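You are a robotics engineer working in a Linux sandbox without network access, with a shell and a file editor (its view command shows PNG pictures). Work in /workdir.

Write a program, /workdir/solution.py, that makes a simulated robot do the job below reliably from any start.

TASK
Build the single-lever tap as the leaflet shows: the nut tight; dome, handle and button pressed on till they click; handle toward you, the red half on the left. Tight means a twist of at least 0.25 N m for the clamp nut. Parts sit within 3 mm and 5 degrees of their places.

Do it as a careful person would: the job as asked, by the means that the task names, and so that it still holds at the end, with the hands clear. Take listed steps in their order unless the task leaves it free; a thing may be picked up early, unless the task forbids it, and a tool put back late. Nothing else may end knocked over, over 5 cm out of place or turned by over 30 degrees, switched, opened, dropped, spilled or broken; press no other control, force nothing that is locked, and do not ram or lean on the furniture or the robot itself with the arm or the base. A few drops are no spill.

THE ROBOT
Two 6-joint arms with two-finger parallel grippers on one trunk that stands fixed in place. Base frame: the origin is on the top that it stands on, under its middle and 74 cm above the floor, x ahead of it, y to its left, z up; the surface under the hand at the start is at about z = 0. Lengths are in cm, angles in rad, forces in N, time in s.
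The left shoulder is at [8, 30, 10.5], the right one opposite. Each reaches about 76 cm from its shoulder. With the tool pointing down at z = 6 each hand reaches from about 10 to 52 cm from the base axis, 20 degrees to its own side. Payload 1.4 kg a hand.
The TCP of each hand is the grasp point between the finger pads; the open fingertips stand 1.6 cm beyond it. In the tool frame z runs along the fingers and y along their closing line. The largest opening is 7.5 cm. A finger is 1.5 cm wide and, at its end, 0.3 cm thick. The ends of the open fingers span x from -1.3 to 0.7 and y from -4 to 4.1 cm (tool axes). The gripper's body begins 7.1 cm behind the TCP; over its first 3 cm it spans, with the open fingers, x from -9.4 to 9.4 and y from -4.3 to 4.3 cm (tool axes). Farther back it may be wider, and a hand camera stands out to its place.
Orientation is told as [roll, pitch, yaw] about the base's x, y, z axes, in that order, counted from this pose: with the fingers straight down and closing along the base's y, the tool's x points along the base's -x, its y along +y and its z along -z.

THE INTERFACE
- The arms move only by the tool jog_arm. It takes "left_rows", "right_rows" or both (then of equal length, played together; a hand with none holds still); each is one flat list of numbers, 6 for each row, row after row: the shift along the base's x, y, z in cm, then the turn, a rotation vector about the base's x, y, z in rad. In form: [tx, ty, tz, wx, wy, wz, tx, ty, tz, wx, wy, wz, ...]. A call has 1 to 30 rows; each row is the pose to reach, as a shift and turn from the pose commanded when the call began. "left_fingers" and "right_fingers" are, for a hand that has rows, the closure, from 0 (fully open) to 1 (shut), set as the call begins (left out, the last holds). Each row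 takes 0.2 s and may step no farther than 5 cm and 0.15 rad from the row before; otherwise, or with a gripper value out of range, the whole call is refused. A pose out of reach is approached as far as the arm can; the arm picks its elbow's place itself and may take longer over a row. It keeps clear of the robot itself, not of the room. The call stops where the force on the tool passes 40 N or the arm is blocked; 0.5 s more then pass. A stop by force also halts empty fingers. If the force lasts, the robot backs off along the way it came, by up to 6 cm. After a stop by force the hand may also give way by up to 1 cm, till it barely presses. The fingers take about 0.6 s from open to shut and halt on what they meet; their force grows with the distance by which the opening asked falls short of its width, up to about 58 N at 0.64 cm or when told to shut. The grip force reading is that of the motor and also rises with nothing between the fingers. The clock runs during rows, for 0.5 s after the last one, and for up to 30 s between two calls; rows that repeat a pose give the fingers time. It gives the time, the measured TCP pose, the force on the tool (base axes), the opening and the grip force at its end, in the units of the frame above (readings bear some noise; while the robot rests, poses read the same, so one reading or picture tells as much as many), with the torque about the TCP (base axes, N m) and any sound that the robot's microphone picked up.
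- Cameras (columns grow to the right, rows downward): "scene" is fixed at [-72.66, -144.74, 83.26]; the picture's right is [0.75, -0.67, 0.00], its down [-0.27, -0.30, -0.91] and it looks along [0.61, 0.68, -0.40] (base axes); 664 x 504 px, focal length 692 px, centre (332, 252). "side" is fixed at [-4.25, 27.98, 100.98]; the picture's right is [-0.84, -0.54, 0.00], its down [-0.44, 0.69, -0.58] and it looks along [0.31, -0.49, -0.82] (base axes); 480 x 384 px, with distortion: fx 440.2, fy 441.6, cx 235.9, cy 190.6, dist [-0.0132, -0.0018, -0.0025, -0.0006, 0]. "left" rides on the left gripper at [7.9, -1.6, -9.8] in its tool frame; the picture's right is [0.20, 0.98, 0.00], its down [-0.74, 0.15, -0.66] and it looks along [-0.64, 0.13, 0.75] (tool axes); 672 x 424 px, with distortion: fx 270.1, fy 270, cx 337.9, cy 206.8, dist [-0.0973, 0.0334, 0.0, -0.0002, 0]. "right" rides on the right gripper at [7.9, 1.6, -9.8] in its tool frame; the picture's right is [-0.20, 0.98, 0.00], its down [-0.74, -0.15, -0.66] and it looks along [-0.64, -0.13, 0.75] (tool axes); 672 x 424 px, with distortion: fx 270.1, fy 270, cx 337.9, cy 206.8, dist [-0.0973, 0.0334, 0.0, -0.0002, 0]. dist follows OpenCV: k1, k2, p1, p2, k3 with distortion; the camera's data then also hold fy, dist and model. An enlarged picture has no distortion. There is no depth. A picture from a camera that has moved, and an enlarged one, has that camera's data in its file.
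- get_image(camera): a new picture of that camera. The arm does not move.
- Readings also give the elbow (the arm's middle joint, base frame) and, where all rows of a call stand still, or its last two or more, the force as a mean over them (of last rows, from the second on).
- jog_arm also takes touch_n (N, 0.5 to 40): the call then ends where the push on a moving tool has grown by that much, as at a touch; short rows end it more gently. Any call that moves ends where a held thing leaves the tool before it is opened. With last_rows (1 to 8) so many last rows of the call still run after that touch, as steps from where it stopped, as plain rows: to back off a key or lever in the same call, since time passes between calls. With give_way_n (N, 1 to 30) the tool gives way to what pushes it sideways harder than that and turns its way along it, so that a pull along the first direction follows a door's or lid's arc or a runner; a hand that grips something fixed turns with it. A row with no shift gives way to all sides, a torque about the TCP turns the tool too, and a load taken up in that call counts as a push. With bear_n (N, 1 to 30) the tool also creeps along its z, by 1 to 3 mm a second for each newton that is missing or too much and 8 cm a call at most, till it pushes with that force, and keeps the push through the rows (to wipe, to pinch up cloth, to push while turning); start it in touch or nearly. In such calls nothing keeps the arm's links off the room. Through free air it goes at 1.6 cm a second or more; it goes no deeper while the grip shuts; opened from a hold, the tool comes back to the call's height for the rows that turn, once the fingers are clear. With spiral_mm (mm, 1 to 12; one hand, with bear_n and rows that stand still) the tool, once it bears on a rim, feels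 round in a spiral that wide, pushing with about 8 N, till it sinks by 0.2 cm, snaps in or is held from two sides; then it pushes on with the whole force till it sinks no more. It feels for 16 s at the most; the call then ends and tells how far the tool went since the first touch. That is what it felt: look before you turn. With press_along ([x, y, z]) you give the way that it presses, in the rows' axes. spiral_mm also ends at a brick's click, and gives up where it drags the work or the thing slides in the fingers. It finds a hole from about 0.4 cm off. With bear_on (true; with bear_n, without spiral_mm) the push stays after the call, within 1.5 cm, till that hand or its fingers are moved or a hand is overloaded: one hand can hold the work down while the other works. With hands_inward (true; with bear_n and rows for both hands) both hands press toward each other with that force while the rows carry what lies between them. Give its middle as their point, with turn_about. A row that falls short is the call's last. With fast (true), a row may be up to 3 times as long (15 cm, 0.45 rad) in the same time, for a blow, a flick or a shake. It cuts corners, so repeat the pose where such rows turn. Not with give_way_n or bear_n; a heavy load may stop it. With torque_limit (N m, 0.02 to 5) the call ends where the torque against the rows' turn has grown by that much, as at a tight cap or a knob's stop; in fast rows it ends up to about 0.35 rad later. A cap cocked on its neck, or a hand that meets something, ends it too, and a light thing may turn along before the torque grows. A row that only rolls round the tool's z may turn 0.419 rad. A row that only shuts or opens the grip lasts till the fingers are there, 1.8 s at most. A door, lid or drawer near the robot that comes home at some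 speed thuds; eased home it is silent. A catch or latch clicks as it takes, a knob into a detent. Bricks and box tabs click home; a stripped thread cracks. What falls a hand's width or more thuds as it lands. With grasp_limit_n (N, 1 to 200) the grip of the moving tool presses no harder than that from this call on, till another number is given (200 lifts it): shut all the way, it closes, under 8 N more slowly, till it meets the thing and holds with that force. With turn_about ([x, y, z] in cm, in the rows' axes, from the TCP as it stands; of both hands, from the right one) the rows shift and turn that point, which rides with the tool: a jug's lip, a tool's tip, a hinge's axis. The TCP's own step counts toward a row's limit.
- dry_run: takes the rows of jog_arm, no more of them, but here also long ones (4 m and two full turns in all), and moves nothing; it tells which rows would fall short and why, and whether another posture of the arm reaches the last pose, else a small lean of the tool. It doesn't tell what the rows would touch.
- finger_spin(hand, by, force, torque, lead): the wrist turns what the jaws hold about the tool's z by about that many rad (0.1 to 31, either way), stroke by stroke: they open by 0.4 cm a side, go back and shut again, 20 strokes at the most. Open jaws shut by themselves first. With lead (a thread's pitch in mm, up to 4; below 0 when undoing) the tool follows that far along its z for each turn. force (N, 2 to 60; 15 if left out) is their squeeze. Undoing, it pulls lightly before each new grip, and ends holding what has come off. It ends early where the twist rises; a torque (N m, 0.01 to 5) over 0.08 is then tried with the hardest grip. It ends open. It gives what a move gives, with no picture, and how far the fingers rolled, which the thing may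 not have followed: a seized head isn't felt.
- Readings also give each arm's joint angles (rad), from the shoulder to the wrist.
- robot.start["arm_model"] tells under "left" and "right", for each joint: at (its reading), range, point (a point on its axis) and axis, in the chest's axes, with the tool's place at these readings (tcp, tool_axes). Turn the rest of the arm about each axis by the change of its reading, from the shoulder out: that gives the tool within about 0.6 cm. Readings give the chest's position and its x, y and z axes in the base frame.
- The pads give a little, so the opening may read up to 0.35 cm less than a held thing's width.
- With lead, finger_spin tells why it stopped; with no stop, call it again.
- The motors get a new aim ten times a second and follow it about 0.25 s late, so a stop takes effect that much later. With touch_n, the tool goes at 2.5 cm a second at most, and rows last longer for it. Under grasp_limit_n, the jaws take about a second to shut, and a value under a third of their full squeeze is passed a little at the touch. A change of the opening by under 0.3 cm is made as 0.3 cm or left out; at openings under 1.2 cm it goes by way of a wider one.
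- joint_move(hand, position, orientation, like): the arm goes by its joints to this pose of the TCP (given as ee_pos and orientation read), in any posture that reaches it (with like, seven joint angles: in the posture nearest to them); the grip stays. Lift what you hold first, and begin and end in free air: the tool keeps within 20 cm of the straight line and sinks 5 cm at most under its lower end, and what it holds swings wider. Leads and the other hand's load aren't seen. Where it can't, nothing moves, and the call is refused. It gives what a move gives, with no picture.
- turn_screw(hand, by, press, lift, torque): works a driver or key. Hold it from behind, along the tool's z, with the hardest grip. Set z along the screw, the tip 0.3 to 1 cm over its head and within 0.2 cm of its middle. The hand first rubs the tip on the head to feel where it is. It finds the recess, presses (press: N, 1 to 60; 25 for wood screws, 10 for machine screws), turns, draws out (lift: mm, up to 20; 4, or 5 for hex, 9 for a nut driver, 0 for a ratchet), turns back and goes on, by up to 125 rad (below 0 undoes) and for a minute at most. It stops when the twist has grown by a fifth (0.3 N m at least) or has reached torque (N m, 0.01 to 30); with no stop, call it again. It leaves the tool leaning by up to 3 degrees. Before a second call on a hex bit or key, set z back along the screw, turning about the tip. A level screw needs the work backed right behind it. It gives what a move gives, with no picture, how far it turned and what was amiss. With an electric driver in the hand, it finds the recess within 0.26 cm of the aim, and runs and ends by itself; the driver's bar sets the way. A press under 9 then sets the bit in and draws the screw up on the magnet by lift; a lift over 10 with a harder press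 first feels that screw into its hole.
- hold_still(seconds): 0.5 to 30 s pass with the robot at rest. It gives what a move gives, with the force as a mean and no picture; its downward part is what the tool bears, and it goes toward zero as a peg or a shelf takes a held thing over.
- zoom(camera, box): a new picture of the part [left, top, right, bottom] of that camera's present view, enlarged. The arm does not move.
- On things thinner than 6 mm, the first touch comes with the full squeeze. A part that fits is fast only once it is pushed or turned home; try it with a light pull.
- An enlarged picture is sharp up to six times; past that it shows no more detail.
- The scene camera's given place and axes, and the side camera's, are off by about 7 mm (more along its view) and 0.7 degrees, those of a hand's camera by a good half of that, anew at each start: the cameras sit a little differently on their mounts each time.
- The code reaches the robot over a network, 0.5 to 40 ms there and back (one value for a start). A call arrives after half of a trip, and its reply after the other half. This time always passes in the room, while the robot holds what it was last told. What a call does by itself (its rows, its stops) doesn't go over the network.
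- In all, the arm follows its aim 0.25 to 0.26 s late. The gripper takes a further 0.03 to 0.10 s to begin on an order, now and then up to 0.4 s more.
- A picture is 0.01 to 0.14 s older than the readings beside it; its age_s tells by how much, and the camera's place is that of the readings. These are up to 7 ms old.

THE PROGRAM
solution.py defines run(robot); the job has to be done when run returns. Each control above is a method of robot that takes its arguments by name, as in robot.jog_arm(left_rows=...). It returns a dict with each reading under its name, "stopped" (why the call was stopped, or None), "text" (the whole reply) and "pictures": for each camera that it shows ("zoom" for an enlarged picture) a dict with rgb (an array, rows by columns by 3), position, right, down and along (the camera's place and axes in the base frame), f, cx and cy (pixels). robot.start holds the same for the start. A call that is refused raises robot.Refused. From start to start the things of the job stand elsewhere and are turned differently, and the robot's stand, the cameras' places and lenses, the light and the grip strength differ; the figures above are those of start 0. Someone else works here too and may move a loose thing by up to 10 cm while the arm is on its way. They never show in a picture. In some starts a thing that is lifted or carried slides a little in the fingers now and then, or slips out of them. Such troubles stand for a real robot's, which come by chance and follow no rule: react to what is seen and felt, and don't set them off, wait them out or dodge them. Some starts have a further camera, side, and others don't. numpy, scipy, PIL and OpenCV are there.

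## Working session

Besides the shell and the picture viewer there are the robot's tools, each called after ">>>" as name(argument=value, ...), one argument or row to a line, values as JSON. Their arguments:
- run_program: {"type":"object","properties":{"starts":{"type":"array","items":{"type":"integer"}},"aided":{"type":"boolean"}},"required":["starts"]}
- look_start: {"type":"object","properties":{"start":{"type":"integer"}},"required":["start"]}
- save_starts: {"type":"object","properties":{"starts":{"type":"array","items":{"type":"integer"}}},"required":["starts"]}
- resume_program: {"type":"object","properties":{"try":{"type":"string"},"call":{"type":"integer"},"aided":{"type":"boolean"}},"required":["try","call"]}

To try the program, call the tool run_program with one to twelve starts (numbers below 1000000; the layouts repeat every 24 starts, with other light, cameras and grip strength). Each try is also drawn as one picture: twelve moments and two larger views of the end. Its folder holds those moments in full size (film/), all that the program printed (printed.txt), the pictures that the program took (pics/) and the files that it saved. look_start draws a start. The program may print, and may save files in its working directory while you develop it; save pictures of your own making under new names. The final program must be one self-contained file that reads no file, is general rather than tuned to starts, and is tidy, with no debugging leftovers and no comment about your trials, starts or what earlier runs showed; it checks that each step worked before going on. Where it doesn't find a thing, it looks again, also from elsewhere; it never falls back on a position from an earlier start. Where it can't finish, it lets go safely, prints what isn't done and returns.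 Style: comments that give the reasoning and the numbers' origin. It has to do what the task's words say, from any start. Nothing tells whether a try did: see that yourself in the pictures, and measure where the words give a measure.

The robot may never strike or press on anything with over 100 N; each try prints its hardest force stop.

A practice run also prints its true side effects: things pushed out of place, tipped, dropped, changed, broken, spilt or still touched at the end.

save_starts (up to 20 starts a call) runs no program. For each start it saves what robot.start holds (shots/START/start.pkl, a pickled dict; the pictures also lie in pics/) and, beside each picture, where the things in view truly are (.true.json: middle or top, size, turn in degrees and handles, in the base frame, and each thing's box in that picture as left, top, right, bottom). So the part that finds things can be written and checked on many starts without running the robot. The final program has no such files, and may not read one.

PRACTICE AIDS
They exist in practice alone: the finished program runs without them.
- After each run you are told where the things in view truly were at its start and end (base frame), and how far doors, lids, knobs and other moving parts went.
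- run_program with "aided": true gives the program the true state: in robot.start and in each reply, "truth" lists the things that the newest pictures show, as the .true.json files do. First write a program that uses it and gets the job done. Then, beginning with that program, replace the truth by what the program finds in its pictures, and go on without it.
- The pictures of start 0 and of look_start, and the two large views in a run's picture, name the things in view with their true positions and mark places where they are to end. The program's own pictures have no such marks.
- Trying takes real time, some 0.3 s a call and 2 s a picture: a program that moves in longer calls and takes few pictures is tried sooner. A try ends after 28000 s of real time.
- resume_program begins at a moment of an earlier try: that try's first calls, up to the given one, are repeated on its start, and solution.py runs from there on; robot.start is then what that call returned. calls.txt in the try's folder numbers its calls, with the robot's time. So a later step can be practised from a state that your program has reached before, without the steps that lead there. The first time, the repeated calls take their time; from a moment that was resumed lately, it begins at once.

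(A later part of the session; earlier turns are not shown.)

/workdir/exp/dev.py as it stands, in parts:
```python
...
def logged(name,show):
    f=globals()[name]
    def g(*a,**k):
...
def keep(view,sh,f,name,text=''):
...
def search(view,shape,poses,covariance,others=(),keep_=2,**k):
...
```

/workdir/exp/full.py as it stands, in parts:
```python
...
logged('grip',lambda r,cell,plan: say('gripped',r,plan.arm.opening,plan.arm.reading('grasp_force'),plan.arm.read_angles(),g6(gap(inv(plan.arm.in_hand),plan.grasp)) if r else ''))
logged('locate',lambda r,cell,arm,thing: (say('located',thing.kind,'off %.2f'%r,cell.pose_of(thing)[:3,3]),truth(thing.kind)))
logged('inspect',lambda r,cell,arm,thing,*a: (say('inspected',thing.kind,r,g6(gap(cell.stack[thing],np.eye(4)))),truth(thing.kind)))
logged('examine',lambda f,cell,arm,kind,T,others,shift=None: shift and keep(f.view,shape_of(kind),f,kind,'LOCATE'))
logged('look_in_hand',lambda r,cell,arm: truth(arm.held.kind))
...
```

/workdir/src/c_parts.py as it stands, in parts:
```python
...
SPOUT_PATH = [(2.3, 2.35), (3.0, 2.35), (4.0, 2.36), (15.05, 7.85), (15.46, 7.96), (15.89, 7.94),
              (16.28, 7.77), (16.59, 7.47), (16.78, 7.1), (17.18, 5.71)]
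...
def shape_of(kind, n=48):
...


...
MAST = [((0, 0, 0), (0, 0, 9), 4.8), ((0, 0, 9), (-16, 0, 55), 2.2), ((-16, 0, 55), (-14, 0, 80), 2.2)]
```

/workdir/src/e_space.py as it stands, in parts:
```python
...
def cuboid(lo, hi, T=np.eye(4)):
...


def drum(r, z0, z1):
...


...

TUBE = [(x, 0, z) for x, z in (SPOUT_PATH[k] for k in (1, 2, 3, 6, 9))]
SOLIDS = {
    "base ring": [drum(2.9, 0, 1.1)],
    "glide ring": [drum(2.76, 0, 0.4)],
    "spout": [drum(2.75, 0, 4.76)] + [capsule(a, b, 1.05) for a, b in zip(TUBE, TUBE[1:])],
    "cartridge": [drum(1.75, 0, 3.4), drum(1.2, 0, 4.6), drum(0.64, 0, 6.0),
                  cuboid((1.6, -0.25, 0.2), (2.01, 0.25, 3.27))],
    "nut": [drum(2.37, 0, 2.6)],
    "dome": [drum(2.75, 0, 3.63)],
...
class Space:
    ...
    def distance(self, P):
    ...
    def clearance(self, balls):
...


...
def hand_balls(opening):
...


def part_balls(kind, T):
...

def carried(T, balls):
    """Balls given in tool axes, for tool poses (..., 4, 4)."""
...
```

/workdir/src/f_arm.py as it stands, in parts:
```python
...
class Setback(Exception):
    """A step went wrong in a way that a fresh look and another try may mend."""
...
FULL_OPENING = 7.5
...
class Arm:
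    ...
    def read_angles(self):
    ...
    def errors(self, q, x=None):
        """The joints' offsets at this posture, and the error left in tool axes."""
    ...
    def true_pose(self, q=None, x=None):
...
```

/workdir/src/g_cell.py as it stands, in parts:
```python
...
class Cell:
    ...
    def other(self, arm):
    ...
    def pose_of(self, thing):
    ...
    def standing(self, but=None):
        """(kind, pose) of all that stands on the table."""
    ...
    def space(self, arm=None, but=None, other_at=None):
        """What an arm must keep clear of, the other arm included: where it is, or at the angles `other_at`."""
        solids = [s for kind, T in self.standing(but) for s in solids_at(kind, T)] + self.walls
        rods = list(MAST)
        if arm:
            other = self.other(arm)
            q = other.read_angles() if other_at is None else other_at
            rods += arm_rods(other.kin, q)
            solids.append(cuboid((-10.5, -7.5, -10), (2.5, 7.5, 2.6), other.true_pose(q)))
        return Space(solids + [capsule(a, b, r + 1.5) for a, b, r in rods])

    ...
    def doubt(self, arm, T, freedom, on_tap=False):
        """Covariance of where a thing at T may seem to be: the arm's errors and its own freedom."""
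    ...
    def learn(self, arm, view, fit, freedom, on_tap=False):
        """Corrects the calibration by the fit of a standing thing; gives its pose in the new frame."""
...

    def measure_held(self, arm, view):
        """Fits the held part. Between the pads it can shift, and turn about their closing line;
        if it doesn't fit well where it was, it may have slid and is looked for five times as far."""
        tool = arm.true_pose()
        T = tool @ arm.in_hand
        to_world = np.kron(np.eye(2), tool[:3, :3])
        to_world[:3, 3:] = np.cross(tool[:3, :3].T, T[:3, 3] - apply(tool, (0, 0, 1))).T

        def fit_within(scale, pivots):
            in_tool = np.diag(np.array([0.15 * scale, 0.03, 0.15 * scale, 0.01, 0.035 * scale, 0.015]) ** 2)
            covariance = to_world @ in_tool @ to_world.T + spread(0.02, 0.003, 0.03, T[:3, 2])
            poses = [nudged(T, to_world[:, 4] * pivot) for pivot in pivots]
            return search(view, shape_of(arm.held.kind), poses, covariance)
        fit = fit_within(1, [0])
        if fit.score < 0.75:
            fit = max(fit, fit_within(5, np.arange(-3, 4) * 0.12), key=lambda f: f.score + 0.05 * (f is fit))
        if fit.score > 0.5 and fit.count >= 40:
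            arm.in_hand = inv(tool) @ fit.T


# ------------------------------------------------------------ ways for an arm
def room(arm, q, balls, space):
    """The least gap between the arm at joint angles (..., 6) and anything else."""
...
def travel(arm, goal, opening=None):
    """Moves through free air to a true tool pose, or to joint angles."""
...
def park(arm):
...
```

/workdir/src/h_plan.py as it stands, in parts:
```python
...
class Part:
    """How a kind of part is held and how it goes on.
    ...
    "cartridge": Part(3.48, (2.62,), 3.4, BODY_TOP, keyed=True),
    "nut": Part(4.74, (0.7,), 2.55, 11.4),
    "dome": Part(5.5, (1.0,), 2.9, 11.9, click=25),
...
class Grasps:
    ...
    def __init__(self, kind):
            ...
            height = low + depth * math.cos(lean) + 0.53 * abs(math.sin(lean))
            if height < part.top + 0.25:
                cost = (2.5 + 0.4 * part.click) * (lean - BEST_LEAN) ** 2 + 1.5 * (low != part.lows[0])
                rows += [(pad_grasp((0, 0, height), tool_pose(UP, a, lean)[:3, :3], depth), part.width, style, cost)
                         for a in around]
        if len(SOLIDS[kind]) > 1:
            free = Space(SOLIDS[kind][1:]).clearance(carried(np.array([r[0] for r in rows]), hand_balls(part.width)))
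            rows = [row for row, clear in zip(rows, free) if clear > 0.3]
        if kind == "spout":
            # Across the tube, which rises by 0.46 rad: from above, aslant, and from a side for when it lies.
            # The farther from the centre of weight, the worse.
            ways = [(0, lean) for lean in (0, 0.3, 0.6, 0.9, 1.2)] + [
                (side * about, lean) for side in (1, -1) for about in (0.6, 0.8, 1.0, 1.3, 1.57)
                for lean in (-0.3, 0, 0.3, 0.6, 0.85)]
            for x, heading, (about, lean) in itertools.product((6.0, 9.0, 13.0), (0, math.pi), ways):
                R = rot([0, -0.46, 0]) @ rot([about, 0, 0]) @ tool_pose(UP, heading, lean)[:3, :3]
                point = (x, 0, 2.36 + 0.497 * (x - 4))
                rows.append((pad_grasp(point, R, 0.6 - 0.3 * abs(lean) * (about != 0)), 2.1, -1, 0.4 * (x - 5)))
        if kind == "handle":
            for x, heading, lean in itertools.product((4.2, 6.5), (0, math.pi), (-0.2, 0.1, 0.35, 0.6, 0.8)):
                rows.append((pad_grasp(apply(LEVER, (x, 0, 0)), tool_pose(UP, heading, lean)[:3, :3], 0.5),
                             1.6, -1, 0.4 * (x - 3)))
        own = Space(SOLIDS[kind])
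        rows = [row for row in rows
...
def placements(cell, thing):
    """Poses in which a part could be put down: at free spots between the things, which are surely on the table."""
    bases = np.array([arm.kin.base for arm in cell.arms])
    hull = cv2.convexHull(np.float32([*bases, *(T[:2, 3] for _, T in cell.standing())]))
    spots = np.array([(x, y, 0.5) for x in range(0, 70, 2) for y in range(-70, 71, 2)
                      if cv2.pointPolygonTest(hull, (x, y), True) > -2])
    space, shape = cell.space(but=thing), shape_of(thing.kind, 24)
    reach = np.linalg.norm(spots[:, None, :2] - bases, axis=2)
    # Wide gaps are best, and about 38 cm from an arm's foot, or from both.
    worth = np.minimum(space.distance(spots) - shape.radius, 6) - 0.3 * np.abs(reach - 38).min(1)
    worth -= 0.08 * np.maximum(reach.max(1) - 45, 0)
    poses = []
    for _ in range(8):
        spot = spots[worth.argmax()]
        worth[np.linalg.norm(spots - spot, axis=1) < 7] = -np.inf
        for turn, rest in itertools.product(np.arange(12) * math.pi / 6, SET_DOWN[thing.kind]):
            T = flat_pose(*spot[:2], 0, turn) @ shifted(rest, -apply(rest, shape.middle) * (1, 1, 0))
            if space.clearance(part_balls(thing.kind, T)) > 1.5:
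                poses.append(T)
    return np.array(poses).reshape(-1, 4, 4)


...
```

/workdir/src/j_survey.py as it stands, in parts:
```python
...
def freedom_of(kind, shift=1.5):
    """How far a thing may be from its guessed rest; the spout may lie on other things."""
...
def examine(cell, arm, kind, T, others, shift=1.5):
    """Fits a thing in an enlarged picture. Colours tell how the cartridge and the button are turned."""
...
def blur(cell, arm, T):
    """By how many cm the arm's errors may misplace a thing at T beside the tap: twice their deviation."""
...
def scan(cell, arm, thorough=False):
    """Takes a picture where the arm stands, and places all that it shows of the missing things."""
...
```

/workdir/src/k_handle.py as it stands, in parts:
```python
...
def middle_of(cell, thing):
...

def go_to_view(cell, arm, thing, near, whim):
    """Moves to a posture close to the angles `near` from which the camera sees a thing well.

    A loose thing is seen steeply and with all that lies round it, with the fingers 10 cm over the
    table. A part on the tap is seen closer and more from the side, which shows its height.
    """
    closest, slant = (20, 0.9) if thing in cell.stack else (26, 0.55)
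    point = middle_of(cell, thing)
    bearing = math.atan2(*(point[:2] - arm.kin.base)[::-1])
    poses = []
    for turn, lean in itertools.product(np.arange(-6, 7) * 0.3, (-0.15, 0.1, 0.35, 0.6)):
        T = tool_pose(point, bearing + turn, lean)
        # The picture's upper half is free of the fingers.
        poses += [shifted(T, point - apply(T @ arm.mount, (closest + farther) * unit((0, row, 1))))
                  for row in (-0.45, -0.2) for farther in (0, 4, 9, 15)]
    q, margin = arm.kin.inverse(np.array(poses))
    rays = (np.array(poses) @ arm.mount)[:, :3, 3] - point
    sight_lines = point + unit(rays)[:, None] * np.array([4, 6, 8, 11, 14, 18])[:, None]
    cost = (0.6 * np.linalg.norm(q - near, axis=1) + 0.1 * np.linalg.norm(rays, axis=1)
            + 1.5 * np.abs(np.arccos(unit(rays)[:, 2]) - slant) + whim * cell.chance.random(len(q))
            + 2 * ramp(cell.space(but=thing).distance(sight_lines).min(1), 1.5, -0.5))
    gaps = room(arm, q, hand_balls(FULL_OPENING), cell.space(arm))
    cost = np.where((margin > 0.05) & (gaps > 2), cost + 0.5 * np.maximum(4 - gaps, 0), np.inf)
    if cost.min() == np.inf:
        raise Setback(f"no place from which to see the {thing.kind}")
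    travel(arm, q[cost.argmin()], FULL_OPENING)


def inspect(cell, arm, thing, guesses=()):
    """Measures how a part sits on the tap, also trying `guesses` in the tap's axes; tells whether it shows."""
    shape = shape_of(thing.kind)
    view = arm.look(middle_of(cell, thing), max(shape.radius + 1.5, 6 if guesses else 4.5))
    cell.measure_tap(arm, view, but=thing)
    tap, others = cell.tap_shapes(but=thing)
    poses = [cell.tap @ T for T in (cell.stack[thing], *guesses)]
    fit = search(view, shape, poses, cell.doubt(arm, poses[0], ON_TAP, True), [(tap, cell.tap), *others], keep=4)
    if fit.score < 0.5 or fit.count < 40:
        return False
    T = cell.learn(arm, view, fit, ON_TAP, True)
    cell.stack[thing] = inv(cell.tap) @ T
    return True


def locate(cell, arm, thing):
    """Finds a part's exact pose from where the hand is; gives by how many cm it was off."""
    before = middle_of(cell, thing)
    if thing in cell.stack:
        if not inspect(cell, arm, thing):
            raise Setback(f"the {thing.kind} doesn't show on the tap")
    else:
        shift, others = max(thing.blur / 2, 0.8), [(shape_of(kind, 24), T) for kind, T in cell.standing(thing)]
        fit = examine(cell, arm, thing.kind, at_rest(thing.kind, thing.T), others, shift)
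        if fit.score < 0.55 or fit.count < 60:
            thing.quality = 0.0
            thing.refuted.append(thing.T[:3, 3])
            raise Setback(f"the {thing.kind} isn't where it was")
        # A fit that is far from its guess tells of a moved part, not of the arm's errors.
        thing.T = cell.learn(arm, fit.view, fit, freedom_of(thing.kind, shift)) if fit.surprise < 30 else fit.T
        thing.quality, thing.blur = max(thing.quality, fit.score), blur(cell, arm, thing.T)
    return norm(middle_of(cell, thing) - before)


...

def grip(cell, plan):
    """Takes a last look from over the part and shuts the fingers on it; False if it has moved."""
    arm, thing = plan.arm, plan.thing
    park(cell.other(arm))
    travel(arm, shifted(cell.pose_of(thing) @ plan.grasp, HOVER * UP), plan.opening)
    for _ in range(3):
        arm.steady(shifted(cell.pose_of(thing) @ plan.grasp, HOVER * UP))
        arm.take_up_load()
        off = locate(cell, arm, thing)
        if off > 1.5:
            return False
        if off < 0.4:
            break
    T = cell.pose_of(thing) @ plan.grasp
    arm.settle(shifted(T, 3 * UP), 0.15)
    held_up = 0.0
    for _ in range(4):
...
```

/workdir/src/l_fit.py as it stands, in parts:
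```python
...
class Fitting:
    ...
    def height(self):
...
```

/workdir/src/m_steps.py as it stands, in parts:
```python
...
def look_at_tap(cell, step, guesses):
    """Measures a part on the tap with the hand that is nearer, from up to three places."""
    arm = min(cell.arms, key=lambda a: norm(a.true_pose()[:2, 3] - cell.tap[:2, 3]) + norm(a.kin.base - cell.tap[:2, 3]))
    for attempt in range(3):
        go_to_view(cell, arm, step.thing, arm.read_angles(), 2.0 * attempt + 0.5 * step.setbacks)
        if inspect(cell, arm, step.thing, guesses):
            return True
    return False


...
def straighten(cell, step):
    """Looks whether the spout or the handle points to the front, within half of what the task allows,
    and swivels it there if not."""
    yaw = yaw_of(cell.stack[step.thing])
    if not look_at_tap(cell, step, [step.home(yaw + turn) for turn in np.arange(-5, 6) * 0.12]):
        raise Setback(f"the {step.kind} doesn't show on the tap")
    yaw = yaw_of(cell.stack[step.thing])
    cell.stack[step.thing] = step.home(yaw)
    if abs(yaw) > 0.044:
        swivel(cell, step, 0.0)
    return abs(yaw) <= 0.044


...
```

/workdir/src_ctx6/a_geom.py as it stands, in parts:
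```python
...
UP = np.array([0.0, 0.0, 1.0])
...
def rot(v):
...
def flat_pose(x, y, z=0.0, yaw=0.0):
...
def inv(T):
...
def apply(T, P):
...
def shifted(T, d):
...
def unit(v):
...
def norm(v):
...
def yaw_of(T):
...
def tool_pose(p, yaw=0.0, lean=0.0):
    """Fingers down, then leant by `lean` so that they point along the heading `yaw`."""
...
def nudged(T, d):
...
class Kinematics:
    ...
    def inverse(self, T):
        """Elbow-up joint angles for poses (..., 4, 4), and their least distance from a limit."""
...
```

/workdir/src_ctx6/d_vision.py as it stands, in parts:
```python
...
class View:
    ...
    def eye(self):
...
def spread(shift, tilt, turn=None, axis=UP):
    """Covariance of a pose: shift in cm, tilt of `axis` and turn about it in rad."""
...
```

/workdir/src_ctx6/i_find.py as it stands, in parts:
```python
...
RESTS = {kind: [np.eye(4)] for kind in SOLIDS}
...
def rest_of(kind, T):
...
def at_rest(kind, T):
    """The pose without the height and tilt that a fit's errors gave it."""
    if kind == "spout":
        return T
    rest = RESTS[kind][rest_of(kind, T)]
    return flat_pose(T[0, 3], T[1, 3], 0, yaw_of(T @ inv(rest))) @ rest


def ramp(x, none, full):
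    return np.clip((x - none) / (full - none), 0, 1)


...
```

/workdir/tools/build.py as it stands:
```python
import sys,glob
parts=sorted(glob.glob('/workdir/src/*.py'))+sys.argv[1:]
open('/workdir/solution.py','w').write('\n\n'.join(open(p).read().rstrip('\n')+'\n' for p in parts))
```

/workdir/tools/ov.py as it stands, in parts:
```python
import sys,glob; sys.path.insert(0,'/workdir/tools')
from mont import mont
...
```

View /tmp/m.png

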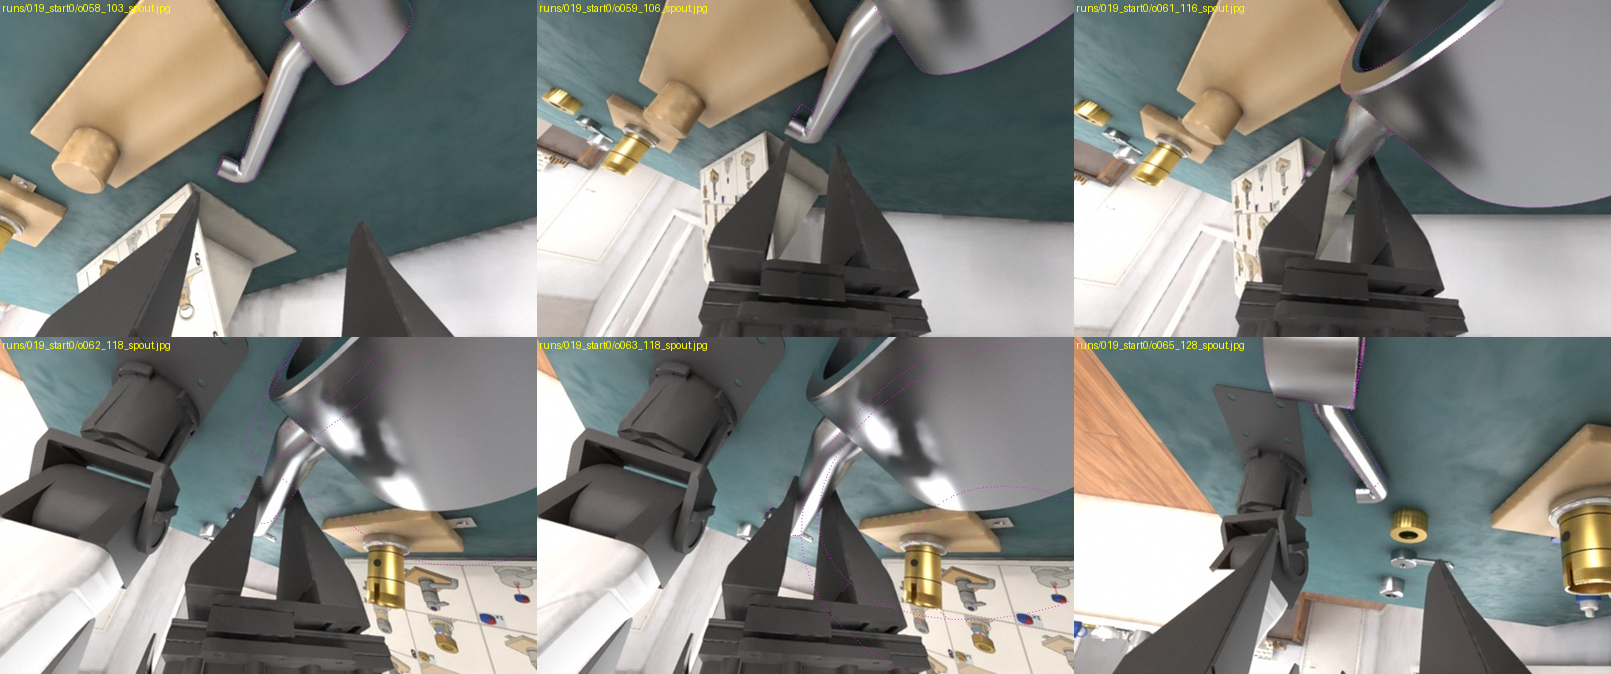

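```bash
cd /workdir && python - <<'EOF'
def sub(p,a,b,n=1):
    s=open(p).read(); assert s.count(a)>=1,(p,a); open(p,'w').write(s.replace(a,b) if n==0 else s.replace(a,b,n))
# feet
sub('src/g_cell.py','''        rods = list(MAST)
        if arm:''','''        # Each arm stands on a plate.
        solids += [cuboid((-4.5, -10.5, 0), (4.5, 10.5, 2.2), flat_pose(*a.kin.base)) for a in self.arms]
        rods = list(MAST)
        if arm:''')
sub('src/h_plan.py','''    # Wide gaps are best, and about 38 cm from an arm's foot, or from both.
    worth = np.minimum(space.distance(spots) - shape.radius, 6) - 0.3 * np.abs(reach - 38).min(1)
    worth -= 0.08 * np.maximum(reach.max(1) - 45, 0)
''','''    # Wide gaps are best, and about 38 cm from an arm's foot, or from both; close to a foot is worst.
    worth = np.minimum(space.distance(spots) - shape.radius, 6) - 0.3 * np.abs(reach - 38).min(1)
    worth -= 0.08 * np.maximum(reach.max(1) - 45, 0) + np.maximum(24 - reach.min(1), 0)
''')
# held part: roll
s=open('src/g_cell.py').read()
old=s[s.index("    def measure_held"):s.index("        if fit.score > 0.5 and fit.count >= 40:\n            arm.in_hand")]
new='''    def measure_held(self, arm, view):
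        """Fits the held part. Between the pads it can shift, turn about their closing line, and roll
        about its axis or its tube. If it doesn't fit well where it was, it is looked for five times as far."""
        tool, kind = arm.true_pose(), arm.held.kind
        T = tool @ arm.in_hand
        to_world = np.kron(np.eye(2), tool[:3, :3])
        to_world[:3, 3:] = np.cross(tool[:3, :3].T, T[:3, 3] - apply(tool, (0, 0, 1))).T
        by_tube = kind == "spout" and arm.held_width < 3
        roll = to_world[:, 3:] @ arm.in_hand[:3, :3] @ (TUBE_AXES[:, 0] if by_tube else UP)

        def fit_within(scale, pivots, rolls):
            in_tool = np.diag(np.array([0.15 * scale, 0.03, 0.15 * scale, 0.01, 0.035 * scale, 0.015]) ** 2)
            covariance = (to_world @ in_tool @ to_world.T + spread(0.02, 0.003)
                          + np.outer(roll, roll) * (0.03 + max(rolls)) ** 2)
            poses = [nudged(T, to_world[:, 4] * a + roll * b) for a in pivots for b in rolls]
            return search(view, shape_of(kind), poses, covariance, keep=2 + scale // 2)
        fit = fit_within(1, [0], [0])
        if fit.score < 0.75:
            # Only a tube or a lever shows a roll well enough to be followed far.
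            rolls = np.arange(-2, 3) * 0.08 if len(SOLIDS[kind]) > 1 and kind != "cartridge" else [0]
            fit = max(fit, fit_within(5, np.arange(-4, 5) * 0.09, rolls), key=lambda f: f.score + 0.05 * (f is fit))
'''
open('src/g_cell.py','w').write(s.replace(old,new))
sub('src/e_space.py','''TUBE = [(x, 0, z) for x, z in (SPOUT_PATH[k] for k in (1, 2, 3, 6, 9))]
''','''TUBE = [(x, 0, z) for x, z in (SPOUT_PATH[k] for k in (1, 2, 3, 6, 9))]
# The tube's straight part rises by 0.46 rad.
TUBE_AXES = rot([0, -0.46, 0])
''')
sub('src/h_plan.py','''            # Across the tube, which rises by 0.46 rad: from above''','''            # Across the tube: from above''')
sub('src/h_plan.py','''R = rot([0, -0.46, 0]) @ rot([about''','''R = TUBE_AXES @ rot([about''')
# rests
sub('src/i_find.py','''    if kind == "spout":
        return T
    rest = RESTS''','''    rest = RESTS''')
EOF
grep -n "at_rest\|freedom_of\|examine(" src/*.py exp/dev.py exp/full.py | cut -c1-190
```

```text
src/i_find.py:25:def at_rest(kind, T):
src/j_survey.py:7:def freedom_of(kind, shift=1.5):
src/j_survey.py:38:    fits = [rated(sight, kind, refine([sight.view], shape_of(kind, 24), T, cell.doubt(arm, T, freedom_of(kind)),
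src/j_survey.py:59:def examine(cell, arm, kind, T, others, shift=1.5):
src/j_survey.py:64:    fit = search(view, shape, variants(kind, T), cell.doubt(arm, T, freedom_of(kind, shift)), keep=3)
src/j_survey.py:70:        fit = max((refine([view], shape, fit.T @ turn, cell.doubt(arm, T @ turn, freedom_of(kind, shift)),
src/j_survey.py:90:        standing, freedom = at_rest("leaflet", match.T), freedom_of("leaflet", 3)
src/j_survey.py:94:            leaflet.T = at_rest("leaflet", cell.learn(arm, view, fit, freedom) if fit.score > 0.7 else fit.T)
src/j_survey.py:121:        doubt = cell.doubt(arm, thing.T, freedom_of(thing.kind, max(thing.blur, 0.6)))
src/j_survey.py:127:                thing.T, thing.blur = at_rest(thing.kind, fit.T), now
src/j_survey.py:145:        fits = [rated(sight, kind, examine(cell, arm, kind, at_rest(kind, offer.T), others))
src/j_survey.py:160:                T = cell.learn(arm, fit.view, fit, freedom_of(fit.kind))
src/j_survey.py:168:                    thing.T, thing.quality, thing.blur = at_rest(fit.kind, T), fit.quality, blur(cell, arm, T)
src/k_handle.py:63:        fit = examine(cell, arm, thing.kind, at_rest(thing.kind, thing.T), others, shift)
src/k_handle.py:69:        thing.T = cell.learn(arm, fit.view, fit, freedom_of(thing.kind, shift)) if fit.surprise < 30 else fit.T
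src/k_handle.py:161:        thing.T, thing.blur = at_rest(thing.kind, tool @ arm.in_hand), 2.0
```

```bash
cd /workdir && cat > tools/ed.py <<'EOF'
def sub(p,a,b,n=1):
    p='/workdir/'+p; s=open(p).read(); assert s.count(a)>=1,(p,a); open(p,'w').write(s.replace(a,b) if n==0 else s.replace(a,b,n))
def between(p,a,b,new):
    p='/workdir/'+p; s=open(p).read(); i=s.index(a); j=s.index(b,i) if b else len(s); open(p,'w').write(s[:i]+new+s[j:])
EOF
python - <<'EOF'
import sys; sys.path.insert(0,'/workdir/tools')
from ed import *
between('src/i_find.py','def at_rest','def ramp','''def levelled(kind, T):
    """The pose without the height and tilt that a fit's errors gave it."""
    rest = RESTS[kind][rest_of(kind, T)]
    return flat_pose(T[0, 3], T[1, 3], 0, yaw_of(T @ inv(rest))) @ rest


def at_rest(kind, T):
    """The spout may lie on other things, so its height and tilt are kept."""
    return T if kind == "spout" else levelled(kind, T)


''')
sub('src/j_survey.py','def examine(cell, arm, kind, T, others, shift=1.5):','def examine(cell, arm, kind, T, others, freedom):')
sub('src/j_survey.py','cell.doubt(arm, T, freedom_of(kind, shift)), keep=3)','cell.doubt(arm, T, freedom), keep=3)')
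sub('src/j_survey.py','''cell.doubt(arm, T @ turn, freedom_of(kind, shift)),
                          (10, 7, 5, 3, 2), prior=T @ turn) for turn in likely), key=lambda f: f.score)''','''cell.doubt(arm, T @ turn, freedom), (10, 7, 5, 3, 2),
                          prior=T @ turn) for turn in likely), key=lambda f: f.score)''')
sub('src/j_survey.py','at_rest(kind, offer.T), others))','at_rest(kind, offer.T), others, freedom_of(kind)))')
between('src/k_handle.py','def go_to_view','def inspect','''def go_to_view(cell, arm, thing, near, whim):
    """Moves to a posture close to the angles `near` from which the camera sees a thing well, if there is one.

    A loose thing is seen steeply and with all that lies round it, with the fingers 10 cm over the
    table. A part on the tap is seen closer and more from the side, which shows its height.
    """
    closest, slant = (20, 0.9) if thing in cell.stack else (26, 0.55)
    point = middle_of(cell, thing)
    bearing = math.atan2(*(point[:2] - arm.kin.base)[::-1])
    poses = []
    for turn, lean in itertools.product(np.arange(-6, 7) * 0.3, (-0.15, 0.1, 0.35, 0.6)):
        T = tool_pose(point, bearing + turn, lean)
        poses += [shifted(T, point - apply(T @ arm.mount, (closest + farther) * unit((0, row, 1))))
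                  for row in (-0.45, -0.2) for farther in (0, 4, 9, 15)]
    q, margin = arm.kin.inverse(np.array(poses))
    cameras = np.array(poses) @ arm.mount
    rays = cameras[:, :3, 3] - point
    sight_lines = point + unit(rays)[:, None] * np.array([4, 6, 8, 11, 14, 18])[:, None]
    # All of the thing should be in the picture's upper half, which is free of the fingers.
    C = carried(np.linalg.inv(cameras), part_balls(thing.kind, cell.pose_of(thing)))
    cut_off = ((np.abs(C[..., 1] / C[..., 2] + 0.3) > 0.38) | (np.abs(C[..., 0] / C[..., 2]) > 1.1)).mean(1)
    cost = (0.6 * np.linalg.norm(q - near, axis=1) + 0.1 * np.linalg.norm(rays, axis=1) + 6 * cut_off
            + 1.5 * np.abs(np.arccos(unit(rays)[:, 2]) - slant) + whim * cell.chance.random(len(q))
            + 2 * ramp(cell.space(but=thing).distance(sight_lines).min(1), 1.5, -0.5))
    gaps = room(arm, q, hand_balls(FULL_OPENING), cell.space(arm))
    cost = np.where((margin > 0.05) & (gaps > 2), cost + 0.5 * np.maximum(4 - gaps, 0), np.inf)
    if cost.min() < np.inf:
        travel(arm, q[cost.argmin()], FULL_OPENING)
    return cost.min() < np.inf


''')
between('src/k_handle.py','def locate','def grip','''def locate(cell, arm, thing, whole):
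    """Finds a part's exact pose from where the hand is; gives by how many cm it was off.

    Only a picture that holds the `whole` spout tells its height and tilt where it lies on something.
    """
    before, kind = middle_of(cell, thing), thing.kind
    if thing in cell.stack:
        if not inspect(cell, arm, thing):
            raise Setback(f"the {kind} doesn't show on the tap")
    else:
        T, shift = levelled(kind, thing.T), max(thing.blur / 2, 0.8)
        freedom = spread((shift, shift, 0.03), 0.004, 0.15)
        if kind == "spout" and cell.space(but=thing).clearance(part_balls(kind, T)) < 0.5:
            T, freedom = thing.T, freedom_of(kind, shift) if whole else spread((shift, shift, 0.15), 0.02, 0.1)
        fit = examine(cell, arm, kind, T, [(shape_of(k, 24), A) for k, A in cell.standing(thing)], freedom)
        if fit.score < 0.55 or fit.count < 60:
            thing.quality = 0.0
            thing.refuted.append(thing.T[:3, 3])
            raise Setback(f"the {kind} isn't where it was")
        # A fit that is far from its guess tells of a moved part, not of the arm's errors.
        thing.T = cell.learn(arm, fit.view, fit, freedom) if fit.surprise < 30 else fit.T
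        thing.quality, thing.blur = max(thing.quality, fit.score), blur(cell, arm, thing.T)
    return norm(middle_of(cell, thing) - before)


def look_over(cell, arm, thing, near, whim):
    """Looks at a part and its neighbours from a safe height; tells whether it lay where it was thought to."""
    park(cell.other(arm))
    if go_to_view(cell, arm, thing, near, whim):
        before = middle_of(cell, thing)
        scan(cell, arm)
        if norm(middle_of(cell, thing) - before) > 4:
            return False
        locate(cell, arm, thing, whole=True)
    return True


''')
sub('src/k_handle.py','off = locate(cell, arm, thing)','off = locate(cell, arm, thing, whole=False)')
sub('src/m_steps.py','''        go_to_view(cell, arm, step.thing, arm.read_angles(), 2.0 * attempt + 0.5 * step.setbacks)
        if inspect(cell, arm, step.thing, guesses):''','''        if (go_to_view(cell, arm, step.thing, arm.read_angles(), 2.0 * attempt + 0.5 * step.setbacks)
                and inspect(cell, arm, step.thing, guesses)):''')
sub('exp/full.py',"logged('locate',lambda r,cell,arm,thing:","logged('locate',lambda r,cell,arm,thing,whole:")
sub('exp/full.py',"""logged('examine',lambda f,cell,arm,kind,T,others,shift=None: shift and keep(f.view,shape_of(kind),f,kind,'LOCATE'))""","""logged('examine',lambda f,cell,arm,kind,*a: sys._getframe(2).f_code.co_name=='locate' and keep(f.view,shape_of(kind),f,kind,'LOCATE'))""")
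EOF
awk '/===== straighten spout/{n++} n==2' runs/019_start9/out.txt | cut -c1-170 | head -24; grep -n "fit nut" runs/019_start9/out.txt | cut -c1-140 | head; python tools/ov.py 019 3 0.8 9:203 9:205 9:207
```

```text
[462 797s] ===== straighten spout
[463 800s] view spout left [24.4  29.59 16.89] lean 0.35
[464 800s]    fit tap score 0.93 n 401 surprise 2 [-0.03 -0.09  0.02  0.05 -0.13 -0.18]  o202
[464 800s]    fit spout score 0.47 n 130 surprise 0 [ 0.   -0.    0.05  0.43  0.06  0.07]  o203
[464 800s] inspected spout False [-0.07 -0.    3.35 -0.02  1.78  1.4 ]
[464 800s]    TRUE tap spout [31.1, 24.9, 7.7] yaw -136.0 tilt 2 [2.9, 12.5]
[465 801s] view spout left [24.43 29.67 16.88] lean 0.35
[466 801s]    fit tap score 0.93 n 405 surprise 0 [ 0.01  0.02  0.01  0.02 -0.02  0.03]  o204
[466 801s]    fit spout score 0.49 n 134 surprise 0 [0.   0.   0.05 0.18 0.01 0.1 ]  o205
[466 801s] inspected spout False [-0.07 -0.    3.35 -0.02  1.78  1.4 ]
[466 801s]    TRUE tap spout [31.1, 24.9, 7.7] yaw -136.0 tilt 2 [2.9, 12.5]
[467 803s] view spout left [26.86 27.92 14.35] lean 0.36
[468 803s]    fit tap score 0.90 n 408 surprise 0 [ 0.    0.02 -0.02  0.02  0.01  0.04]  o206
[468 803s]    fit spout score 0.49 n 135 surprise 0 [ 0.01  0.    0.04  0.44  0.19 -0.01]  o207
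[468 803s] inspected spout False [-0.07 -0.    3.35 -0.02  1.78  1.4 ]
[468 803s]    TRUE tap spout [31.1, 24.9, 7.7] yaw -136.0 tilt 2 [2.9, 12.5]
[468 803s] SETBACK the spout doesn't show on the tap
[469 805s] view spout left [24.51 29.7  16.65] lean 0.35
[470 805s]    fit tap score 0.91 n 409 surprise 0 [ 0.03  0.06  0.    0.04 -0.02  0.09]  o208
[470 805s]    fit spout score 0.52 n 129 surprise 0 [0.   0.   0.03 0.38 0.16 0.08]  o209
[470 805s] inspected spout True [-0.07 -0.    3.38 -0.19  1.4   1.48]
[470 805s]    TRUE tap spout [31.1, 24.9, 7.7] yaw -136.0 tilt 2 [2.9, 12.5]
[470 805s] RESULT straighten spout True setbacks 1 cpu 58
[470 805s] CHECKPOINT p13 call 470
34:[24 13s]    fit nut score 0.87 n 679 surprise 1 [ 0.04  0.07 -0.12  0.11 -0.12 -1.38] col 0.90 share 1.00 EX q 0.87 range 37 off 0.3 yaw 
378:[195 335s]    fit nut score 0.88 n 616 surprise 15 [-0.1   0.18  0.28 -0.69  0.08  0.02] LOCATE o126
384:[198 341s]    fit nut score 0.86 n 522 surprise 23 [ 0.01  0.01  0.35 -0.53  0.16 -1.78] LOCATE o127
395:[207 358s]    fit nut score 0.91 n 607 surprise 4 [-0.11  0.21  0.2  -0.38  0.14  0.58] col 0.55 share 1.00 EX q 0.74 range 41 off 0.9 y
401:[210 362s]    fit nut score 0.84 n 570 surprise 6 [-0.11 -0.    0.15 -0.34 -0.08  1.61] LOCATE o131
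407:[213 368s]    fit nut score 0.19 n 459 surprise 22 [ 0.   -3.73  0.07 -0.05 -0.06  0.3 ] LOCATE o132
411:[216 371s]    fit nut score 0.93 n 589 surprise 5 [-0.16  0.34  0.27 -0.37  0.14  1.04] col 0.60 share 1.00 EX q 0.78 range 47 off 6.7 y
417:[219 375s]    fit nut score 0.89 n 568 surprise 12 [-0.16  0.13  0.3  -0.62 -0.11  1.45] LOCATE o136
423:[222 381s]    fit nut score 0.90 n 507 surprise 19 [-0.24 -0.    0.32 -0.62  0.33 -2.39] LOCATE o137
430:[227 393s]    fit nut score 0.91 n 352 surprise 2 [-0.02 -0.    0.2  -0.27  0.31 -0.26]  o138
```

View /tmp/m.png

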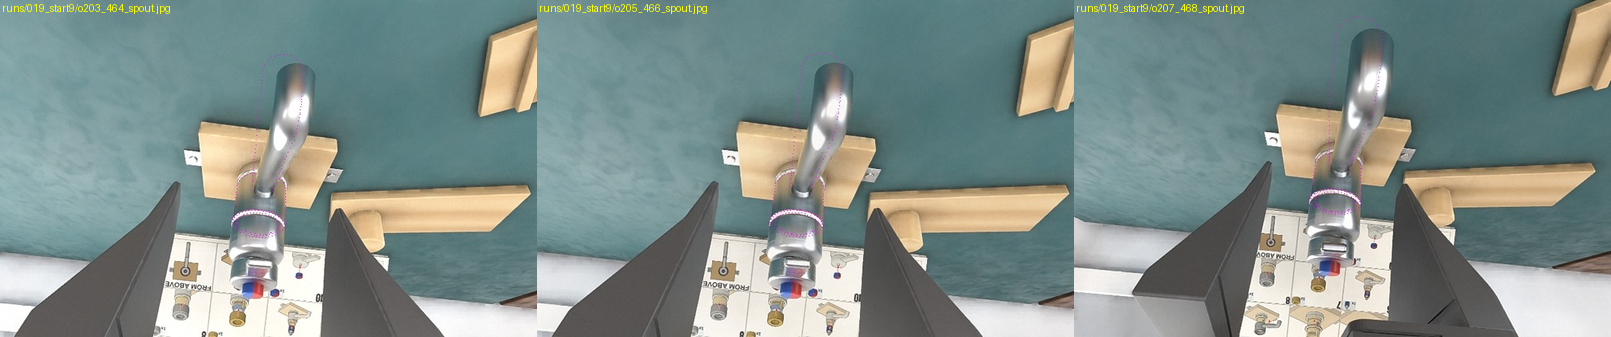

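```bash
cd /workdir && sed -n 1,72p src/c_parts.py; sed -n 1,74p src/d_vision.py
```

```text
# ---------------------------------------------------------------- the things
# All sizes are measured from enlarged pictures of the parts. Each part has its origin in the
# middle of its underside, z up, and x toward the front of the finished tap.
BOARD_TOP, BODY_TOP, BODY_FLOOR = 1.8, 10.3, 8.0
SPOUT_PATH = [(2.3, 2.35), (3.0, 2.35), (4.0, 2.36), (15.05, 7.85), (15.46, 7.96), (15.89, 7.94),
              (16.28, 7.77), (16.59, 7.47), (16.78, 7.1), (17.18, 5.71)]
LEVER = pose(rot([0, -0.222, 0]), (0, 0, 1.14))
# The leaflet is an A3 sheet that leans back on a stand.
SHEET = pose(rot([0, -0.47, 0]), (0, 0, 0.1))


def shoulder(r, z, width, height, n):
    return [(r - width + width * math.cos(a), z - height + height * math.sin(a))
            for a in np.linspace(0, math.pi / 2, n)]


def pieces_of(kind, n):
    """The pieces of one thing, with n sides to a circle."""
    if kind == "base ring":
        return [washer(2.15, 2.9, 1.1, 0.085, 0.055, CHROME, n)]
    if kind == "glide ring":
        return [washer(2.15, 2.765, 0.41, 0.08, 0.05, WHITE, n)]
    if kind == "spout":
        return [washer(2.17, 2.75, 4.76, 0.1, 0.05, CHROME, n), pipe(SPOUT_PATH, 1.05, CHROME, n // 2)]
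    if kind == "cartridge":
        return [lathe([(0, 0), (1.74, 0), (1.74, 3.4), (1.2, 3.4), (1.2, 4.6), (0, 4.6)],
                      [BLUE, BLUE, BLUE, WHITE, WHITE], n),
                block((-0.45, -0.45, 4.4), (0.45, 0.45, 6.0), WHITE, 0.05),
                block((1.6, -0.25, 0.2), (2.01, 0.25, 3.27), YELLOW)]
    if kind == "nut":
        return [lathe([(2.1, 0), (2.37, 0), (2.37, 2.545), (2.315, 2.6), (1.278, 2.6), (1.278, 2.2),
                       (2.1, 2.2), (2.1, 0)], BRASS, n)]
    if kind == "dome":
        return [lathe([(2.45, 0), (2.75, 0)] + shoulder(2.75, 3.63, 0.78, 0.78, 5)
                      + [(1.35, 3.63), (1.35, 3.2), (2.45, 2.9), (2.45, 0)], CHROME, n)]
    if kind == "handle":
        return [lathe([(0, 0.1), (2.25, 0.1)] + shoulder(2.25, 1.98, 0.29, 0.29, 4)
                      + [(0.4, 1.98), (0.4, 2.45), (0.29, 2.56), (0, 2.56)], CHROME, n),
                moved(rounded_bar(1.5, 8.62, 0.8, 0.3, CHROME), LEVER)]
    if kind == "button":
        # Seen from the front (+x), the left is -y.
        halves = np.where(np.arange(n) < n // 2, BLUE, RED)
        return [lathe([(0, 0), (1, 0), (1, 0.9), (0.9, 1), (0, 1)], np.tile(halves, (4, 1)), n)]
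    if kind == "tap":
        profile = [(0, 1.3), (2.1, 1.3), (2.1, BOARD_TOP), (2.1, 3.9), (2.1, 4.1), (2.1, 7.31), (2.1, 7.51),
                   (2.1, BODY_TOP - 0.075), (2.025, BODY_TOP), (1.88, BODY_TOP), (1.79, BODY_TOP - 0.09),
                   (1.79, BODY_FLOOR), (0, BODY_FLOOR)]
        return [lathe(profile, [HIDDEN, WOOD, BRASS, BLACK, BRASS, BLACK] + [BRASS] * 5 + [HIDDEN], n),
                block((-5.5, -7, 0), (5.5, 7, BOARD_TOP), WOOD, 0.1)]
    if kind == "peg board":
        return [block((-4, -4.5, 0), (18, 4.5, 1.2), WOOD), lathe([(0, 1), (1.9, 1), (1.9, 5.8), (0, 5.8)], WOOD, n)]
    if kind == "ribbed board":
        return [block((-8.5, -3.5, 0), (8.5, 3.5, 0.8), WOOD)] + [
            block((x - 0.4, -3.3, 0.5), (x + 0.4, 3.3, 1.6), WOOD) for x in (-5.7, -3.3, 3.3, 5.7)]
    if kind == "leaflet":
        frames = [((-0.1, y - 0.03, 1), (0.01, y + 0.03, 27)) for y in range(-20, 21, 10)]
        frames += [((-0.1, -20, z - 0.03), (0.01, 20, z + 0.03)) for z in np.linspace(1, 27, 4)]
        return [moved(block(lo, hi, PAPER), SHEET) for lo, hi in [((-0.3, -21, 0), (0, 21, 29.7)), *frames]]
    raise KeyError(kind)


_shapes = {}


def shape_of(kind, n=48):
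    if (kind, n) not in _shapes:
        _shapes[kind, n] = Shape(*pieces_of(kind, n))
    return _shapes[kind, n]


# ------------------------------------------------------------ the robot's bulk
# A finger's sections from the tip back, in tool axes: z, x from and to, inner and outer face.
# --------------------------------------------------------------------- vision
class View:
    """A picture without distortion, and the pose of its camera."""

    def __init__(self, picture, T=None):
        rgb, self.f = picture["rgb"], float(picture["f"])
        self.centre = np.array([picture["cx"], picture["cy"]], float) - 0.5
        if picture.get("dist") is not None:
            K = np.array([[self.f, 0, self.centre[0]], [0, picture.get("fy", self.f), self.centre[1]], [0, 0, 1]])
            square = K.copy()
            square[1, 1] = self.f
            rgb = cv2.undistort(rgb, K, np.array(picture["dist"], float), None, square)
        self.rgb = rgb
        self.size = np.array(rgb.shape[1::-1])
        self.smooth = cv2.GaussianBlur(rgb.astype(np.float32), (0, 0), 0.7)
        axes = np.array([picture["right"], picture["down"], picture["along"]], float).T
        self.T = pose(Rotation.from_matrix(axes).as_matrix(), picture["position"]) if T is None else T
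        # An edge within this many pixels counts as found: 1.3, or 0.25 mm at the hand's distance.
        self.tolerance = max(1.3, self.f * 0.025 / 13)
        self.blockers = []  # (shape, pose in the camera's axes) of what stands in the way
        self._responses = None

    @property
    def eye(self):
        return self.T[:3, 3]

    def pixels(self, C):
        return self.centre + self.f * C[..., :2] / np.maximum(C[..., 2:], 0.3)

    def project(self, P):
        return self.pixels(apply(inv(self.T), P))

    def rays(self, uv):
        x = (np.asarray(uv, float) - self.centre) / self.f
        return unit(np.concatenate([x, np.ones_like(x[..., :1])], -1)) @ self.T[:3, :3].T

    def on_level(self, uv, z):
        d = self.rays(uv)
        return self.eye + d * ((z - self.eye[2]) / np.minimum(d[..., 2:], -1e-3))

    def inside(self, uv, margin=2):
        return ((uv >= margin) & (uv <= self.size - 1 - margin)).all(-1)

    def sample(self, uv):
        uv = np.asarray(uv, np.float32)
        flat = cv2.remap(self.smooth, uv.reshape(len(uv), -1, 2), None, cv2.INTER_LINEAR,
                         borderMode=cv2.BORDER_REPLICATE)
        return flat.reshape(uv.shape[:-1] + (3,))

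    def hidden(self, C, bodies):
        """Which points lie behind a face of one of the (shape, pose) bodies, all in the camera's axes."""
        out = np.zeros(len(C), bool)
        if not len(C):
            return out
        x = (C[:, :2] / C[:, 2:]).astype(np.float32)
        for shape, A in bodies:
            front = shape.facing(inv(A)[:3, 3])
            corners = apply(A, shape.vertices)[shape.quads[front]]
            normals = shape.normals[front] @ A[:3, :3].T
            q = (corners[..., :2] / np.maximum(corners[..., 2:], 0.05)).astype(np.float32)
            lo, hi = q.min(1), q.max(1)
            near = (lo < x.max(0)).all(1) & (hi > x.min(0)).all(1) & (corners[..., 2].min(1) > 0.05)
            q, lo, hi, corners, normals = q[near], lo[near], hi[near], corners[near], normals[near]
            i, f = np.nonzero((x[:, None, 0] >= lo[:, 0]) & (x[:, None, 0] <= hi[:, 0])
                              & (x[:, None, 1] >= lo[:, 1]) & (x[:, None, 1] <= hi[:, 1]))
            side, to = (np.roll(q, -1, 1) - q)[f], x[i, None] - q[f]
            within = (side[..., 0] * to[..., 1] - side[..., 1] * to[..., 0] <= 1e-9).all(1)
            i, f = i[within], f[within]
            share = (normals[f] * corners[f].mean(1)).sum(1) / np.minimum((normals[f] * C[i]).sum(1), -1e-9)
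            out[i[(1 - share) * C[i, 2] > 0.08]] = True
        return out

    def edge_points(self, shape, T, spacing, others=(), clip=True):
        """Points on the shape's edges that should show, about `spacing` pixels apart."""
```

```bash
cd /workdir && python - <<'EOF'
import sys; sys.path.insert(0,'/workdir/tools')
from ed import *
sub('src/c_parts.py','[(2.1, 0), (2.37, 0), (2.37, 2.545), (2.315, 2.6), (1.278, 2.6), (1.278, 2.2),','[(2.1, 0), (2.4, 0), (2.4, 2.545), (2.345, 2.6), (1.295, 2.6), (1.295, 2.2),')
sub('src/e_space.py','drum(2.37, 0, 2.6)','drum(2.4, 0, 2.6)')
sub('src/h_plan.py','Part(4.74,','Part(4.8,')
sub('src/m_steps.py','np.arange(-5, 6) * 0.12','np.arange(-20, 21) * 0.03')
EOF
grep -h -B1 "inspected" runs/019_start*/out.txt | grep "fit " | awk '{ $1="";$2=""; print}' | cut -d' ' -f4-12 | sed 's/surprise.*//' | sort | awk '{k=$1; a[k]=a[k]" "$(NF-2)"/"$NF} END{for(k in a) print k,a[k]}'
cat > tools/sm.py <<'EOF'
"""short report of a run: python tools/sm.py RUN [starts]"""
import sys,glob,re
run=sys.argv[1]
for d in sorted(glob.glob(f'/workdir/runs/{run}_start*'),key=lambda d:int(d.split('start')[-1].split('_')[0])):
    if sys.argv[2:] and d.split('start')[-1] not in sys.argv[2:]: continue
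    L=open(d+'/out.txt').read().splitlines(); print('##',d.split('/')[-1],L[-1][:60],open(d+'/printed.txt').read().strip().splitlines()[-1:][:1])
    for l in L:
        if 'SETBACK' in l or re.search(r'\] (SWIVEL \w+ -?\d|PUT_DOWN|SURVEY \[.\w+( \w+)?.\])',l) or 'inspected' in l and 'False' in l: print('   ',l[:110])
EOF
python tools/build.py exp/dev.py exp/full.py
```

```text
nut  0.91/385 0.93/389 0.95/384
base  0.87/357 0.88/344 0.88/355 0.97/426
cartridge  0.78/289 0.87/285 0.91/280
glide  0.79/353 0.80/462 0.83/353 0.88/442 0.92/422 0.93/342 0.94/452
spout  0.47/130 0.49/134 0.49/135 0.52/129 0.53/132 0.57/149 0.62/154 0.70/194 0.76/125 0.77/145 0.77/218 0.82/103
dome  0.82/218 0.82/232 0.90/214
handle  0.72/168 0.73/170 0.74/155 0.74/168 0.74/170 0.83/113 0.83/143 0.84/107 0.85/111 0.85/143 0.85/160 0.90/128
button  0.92/244 0.93/249 0.94/251
```

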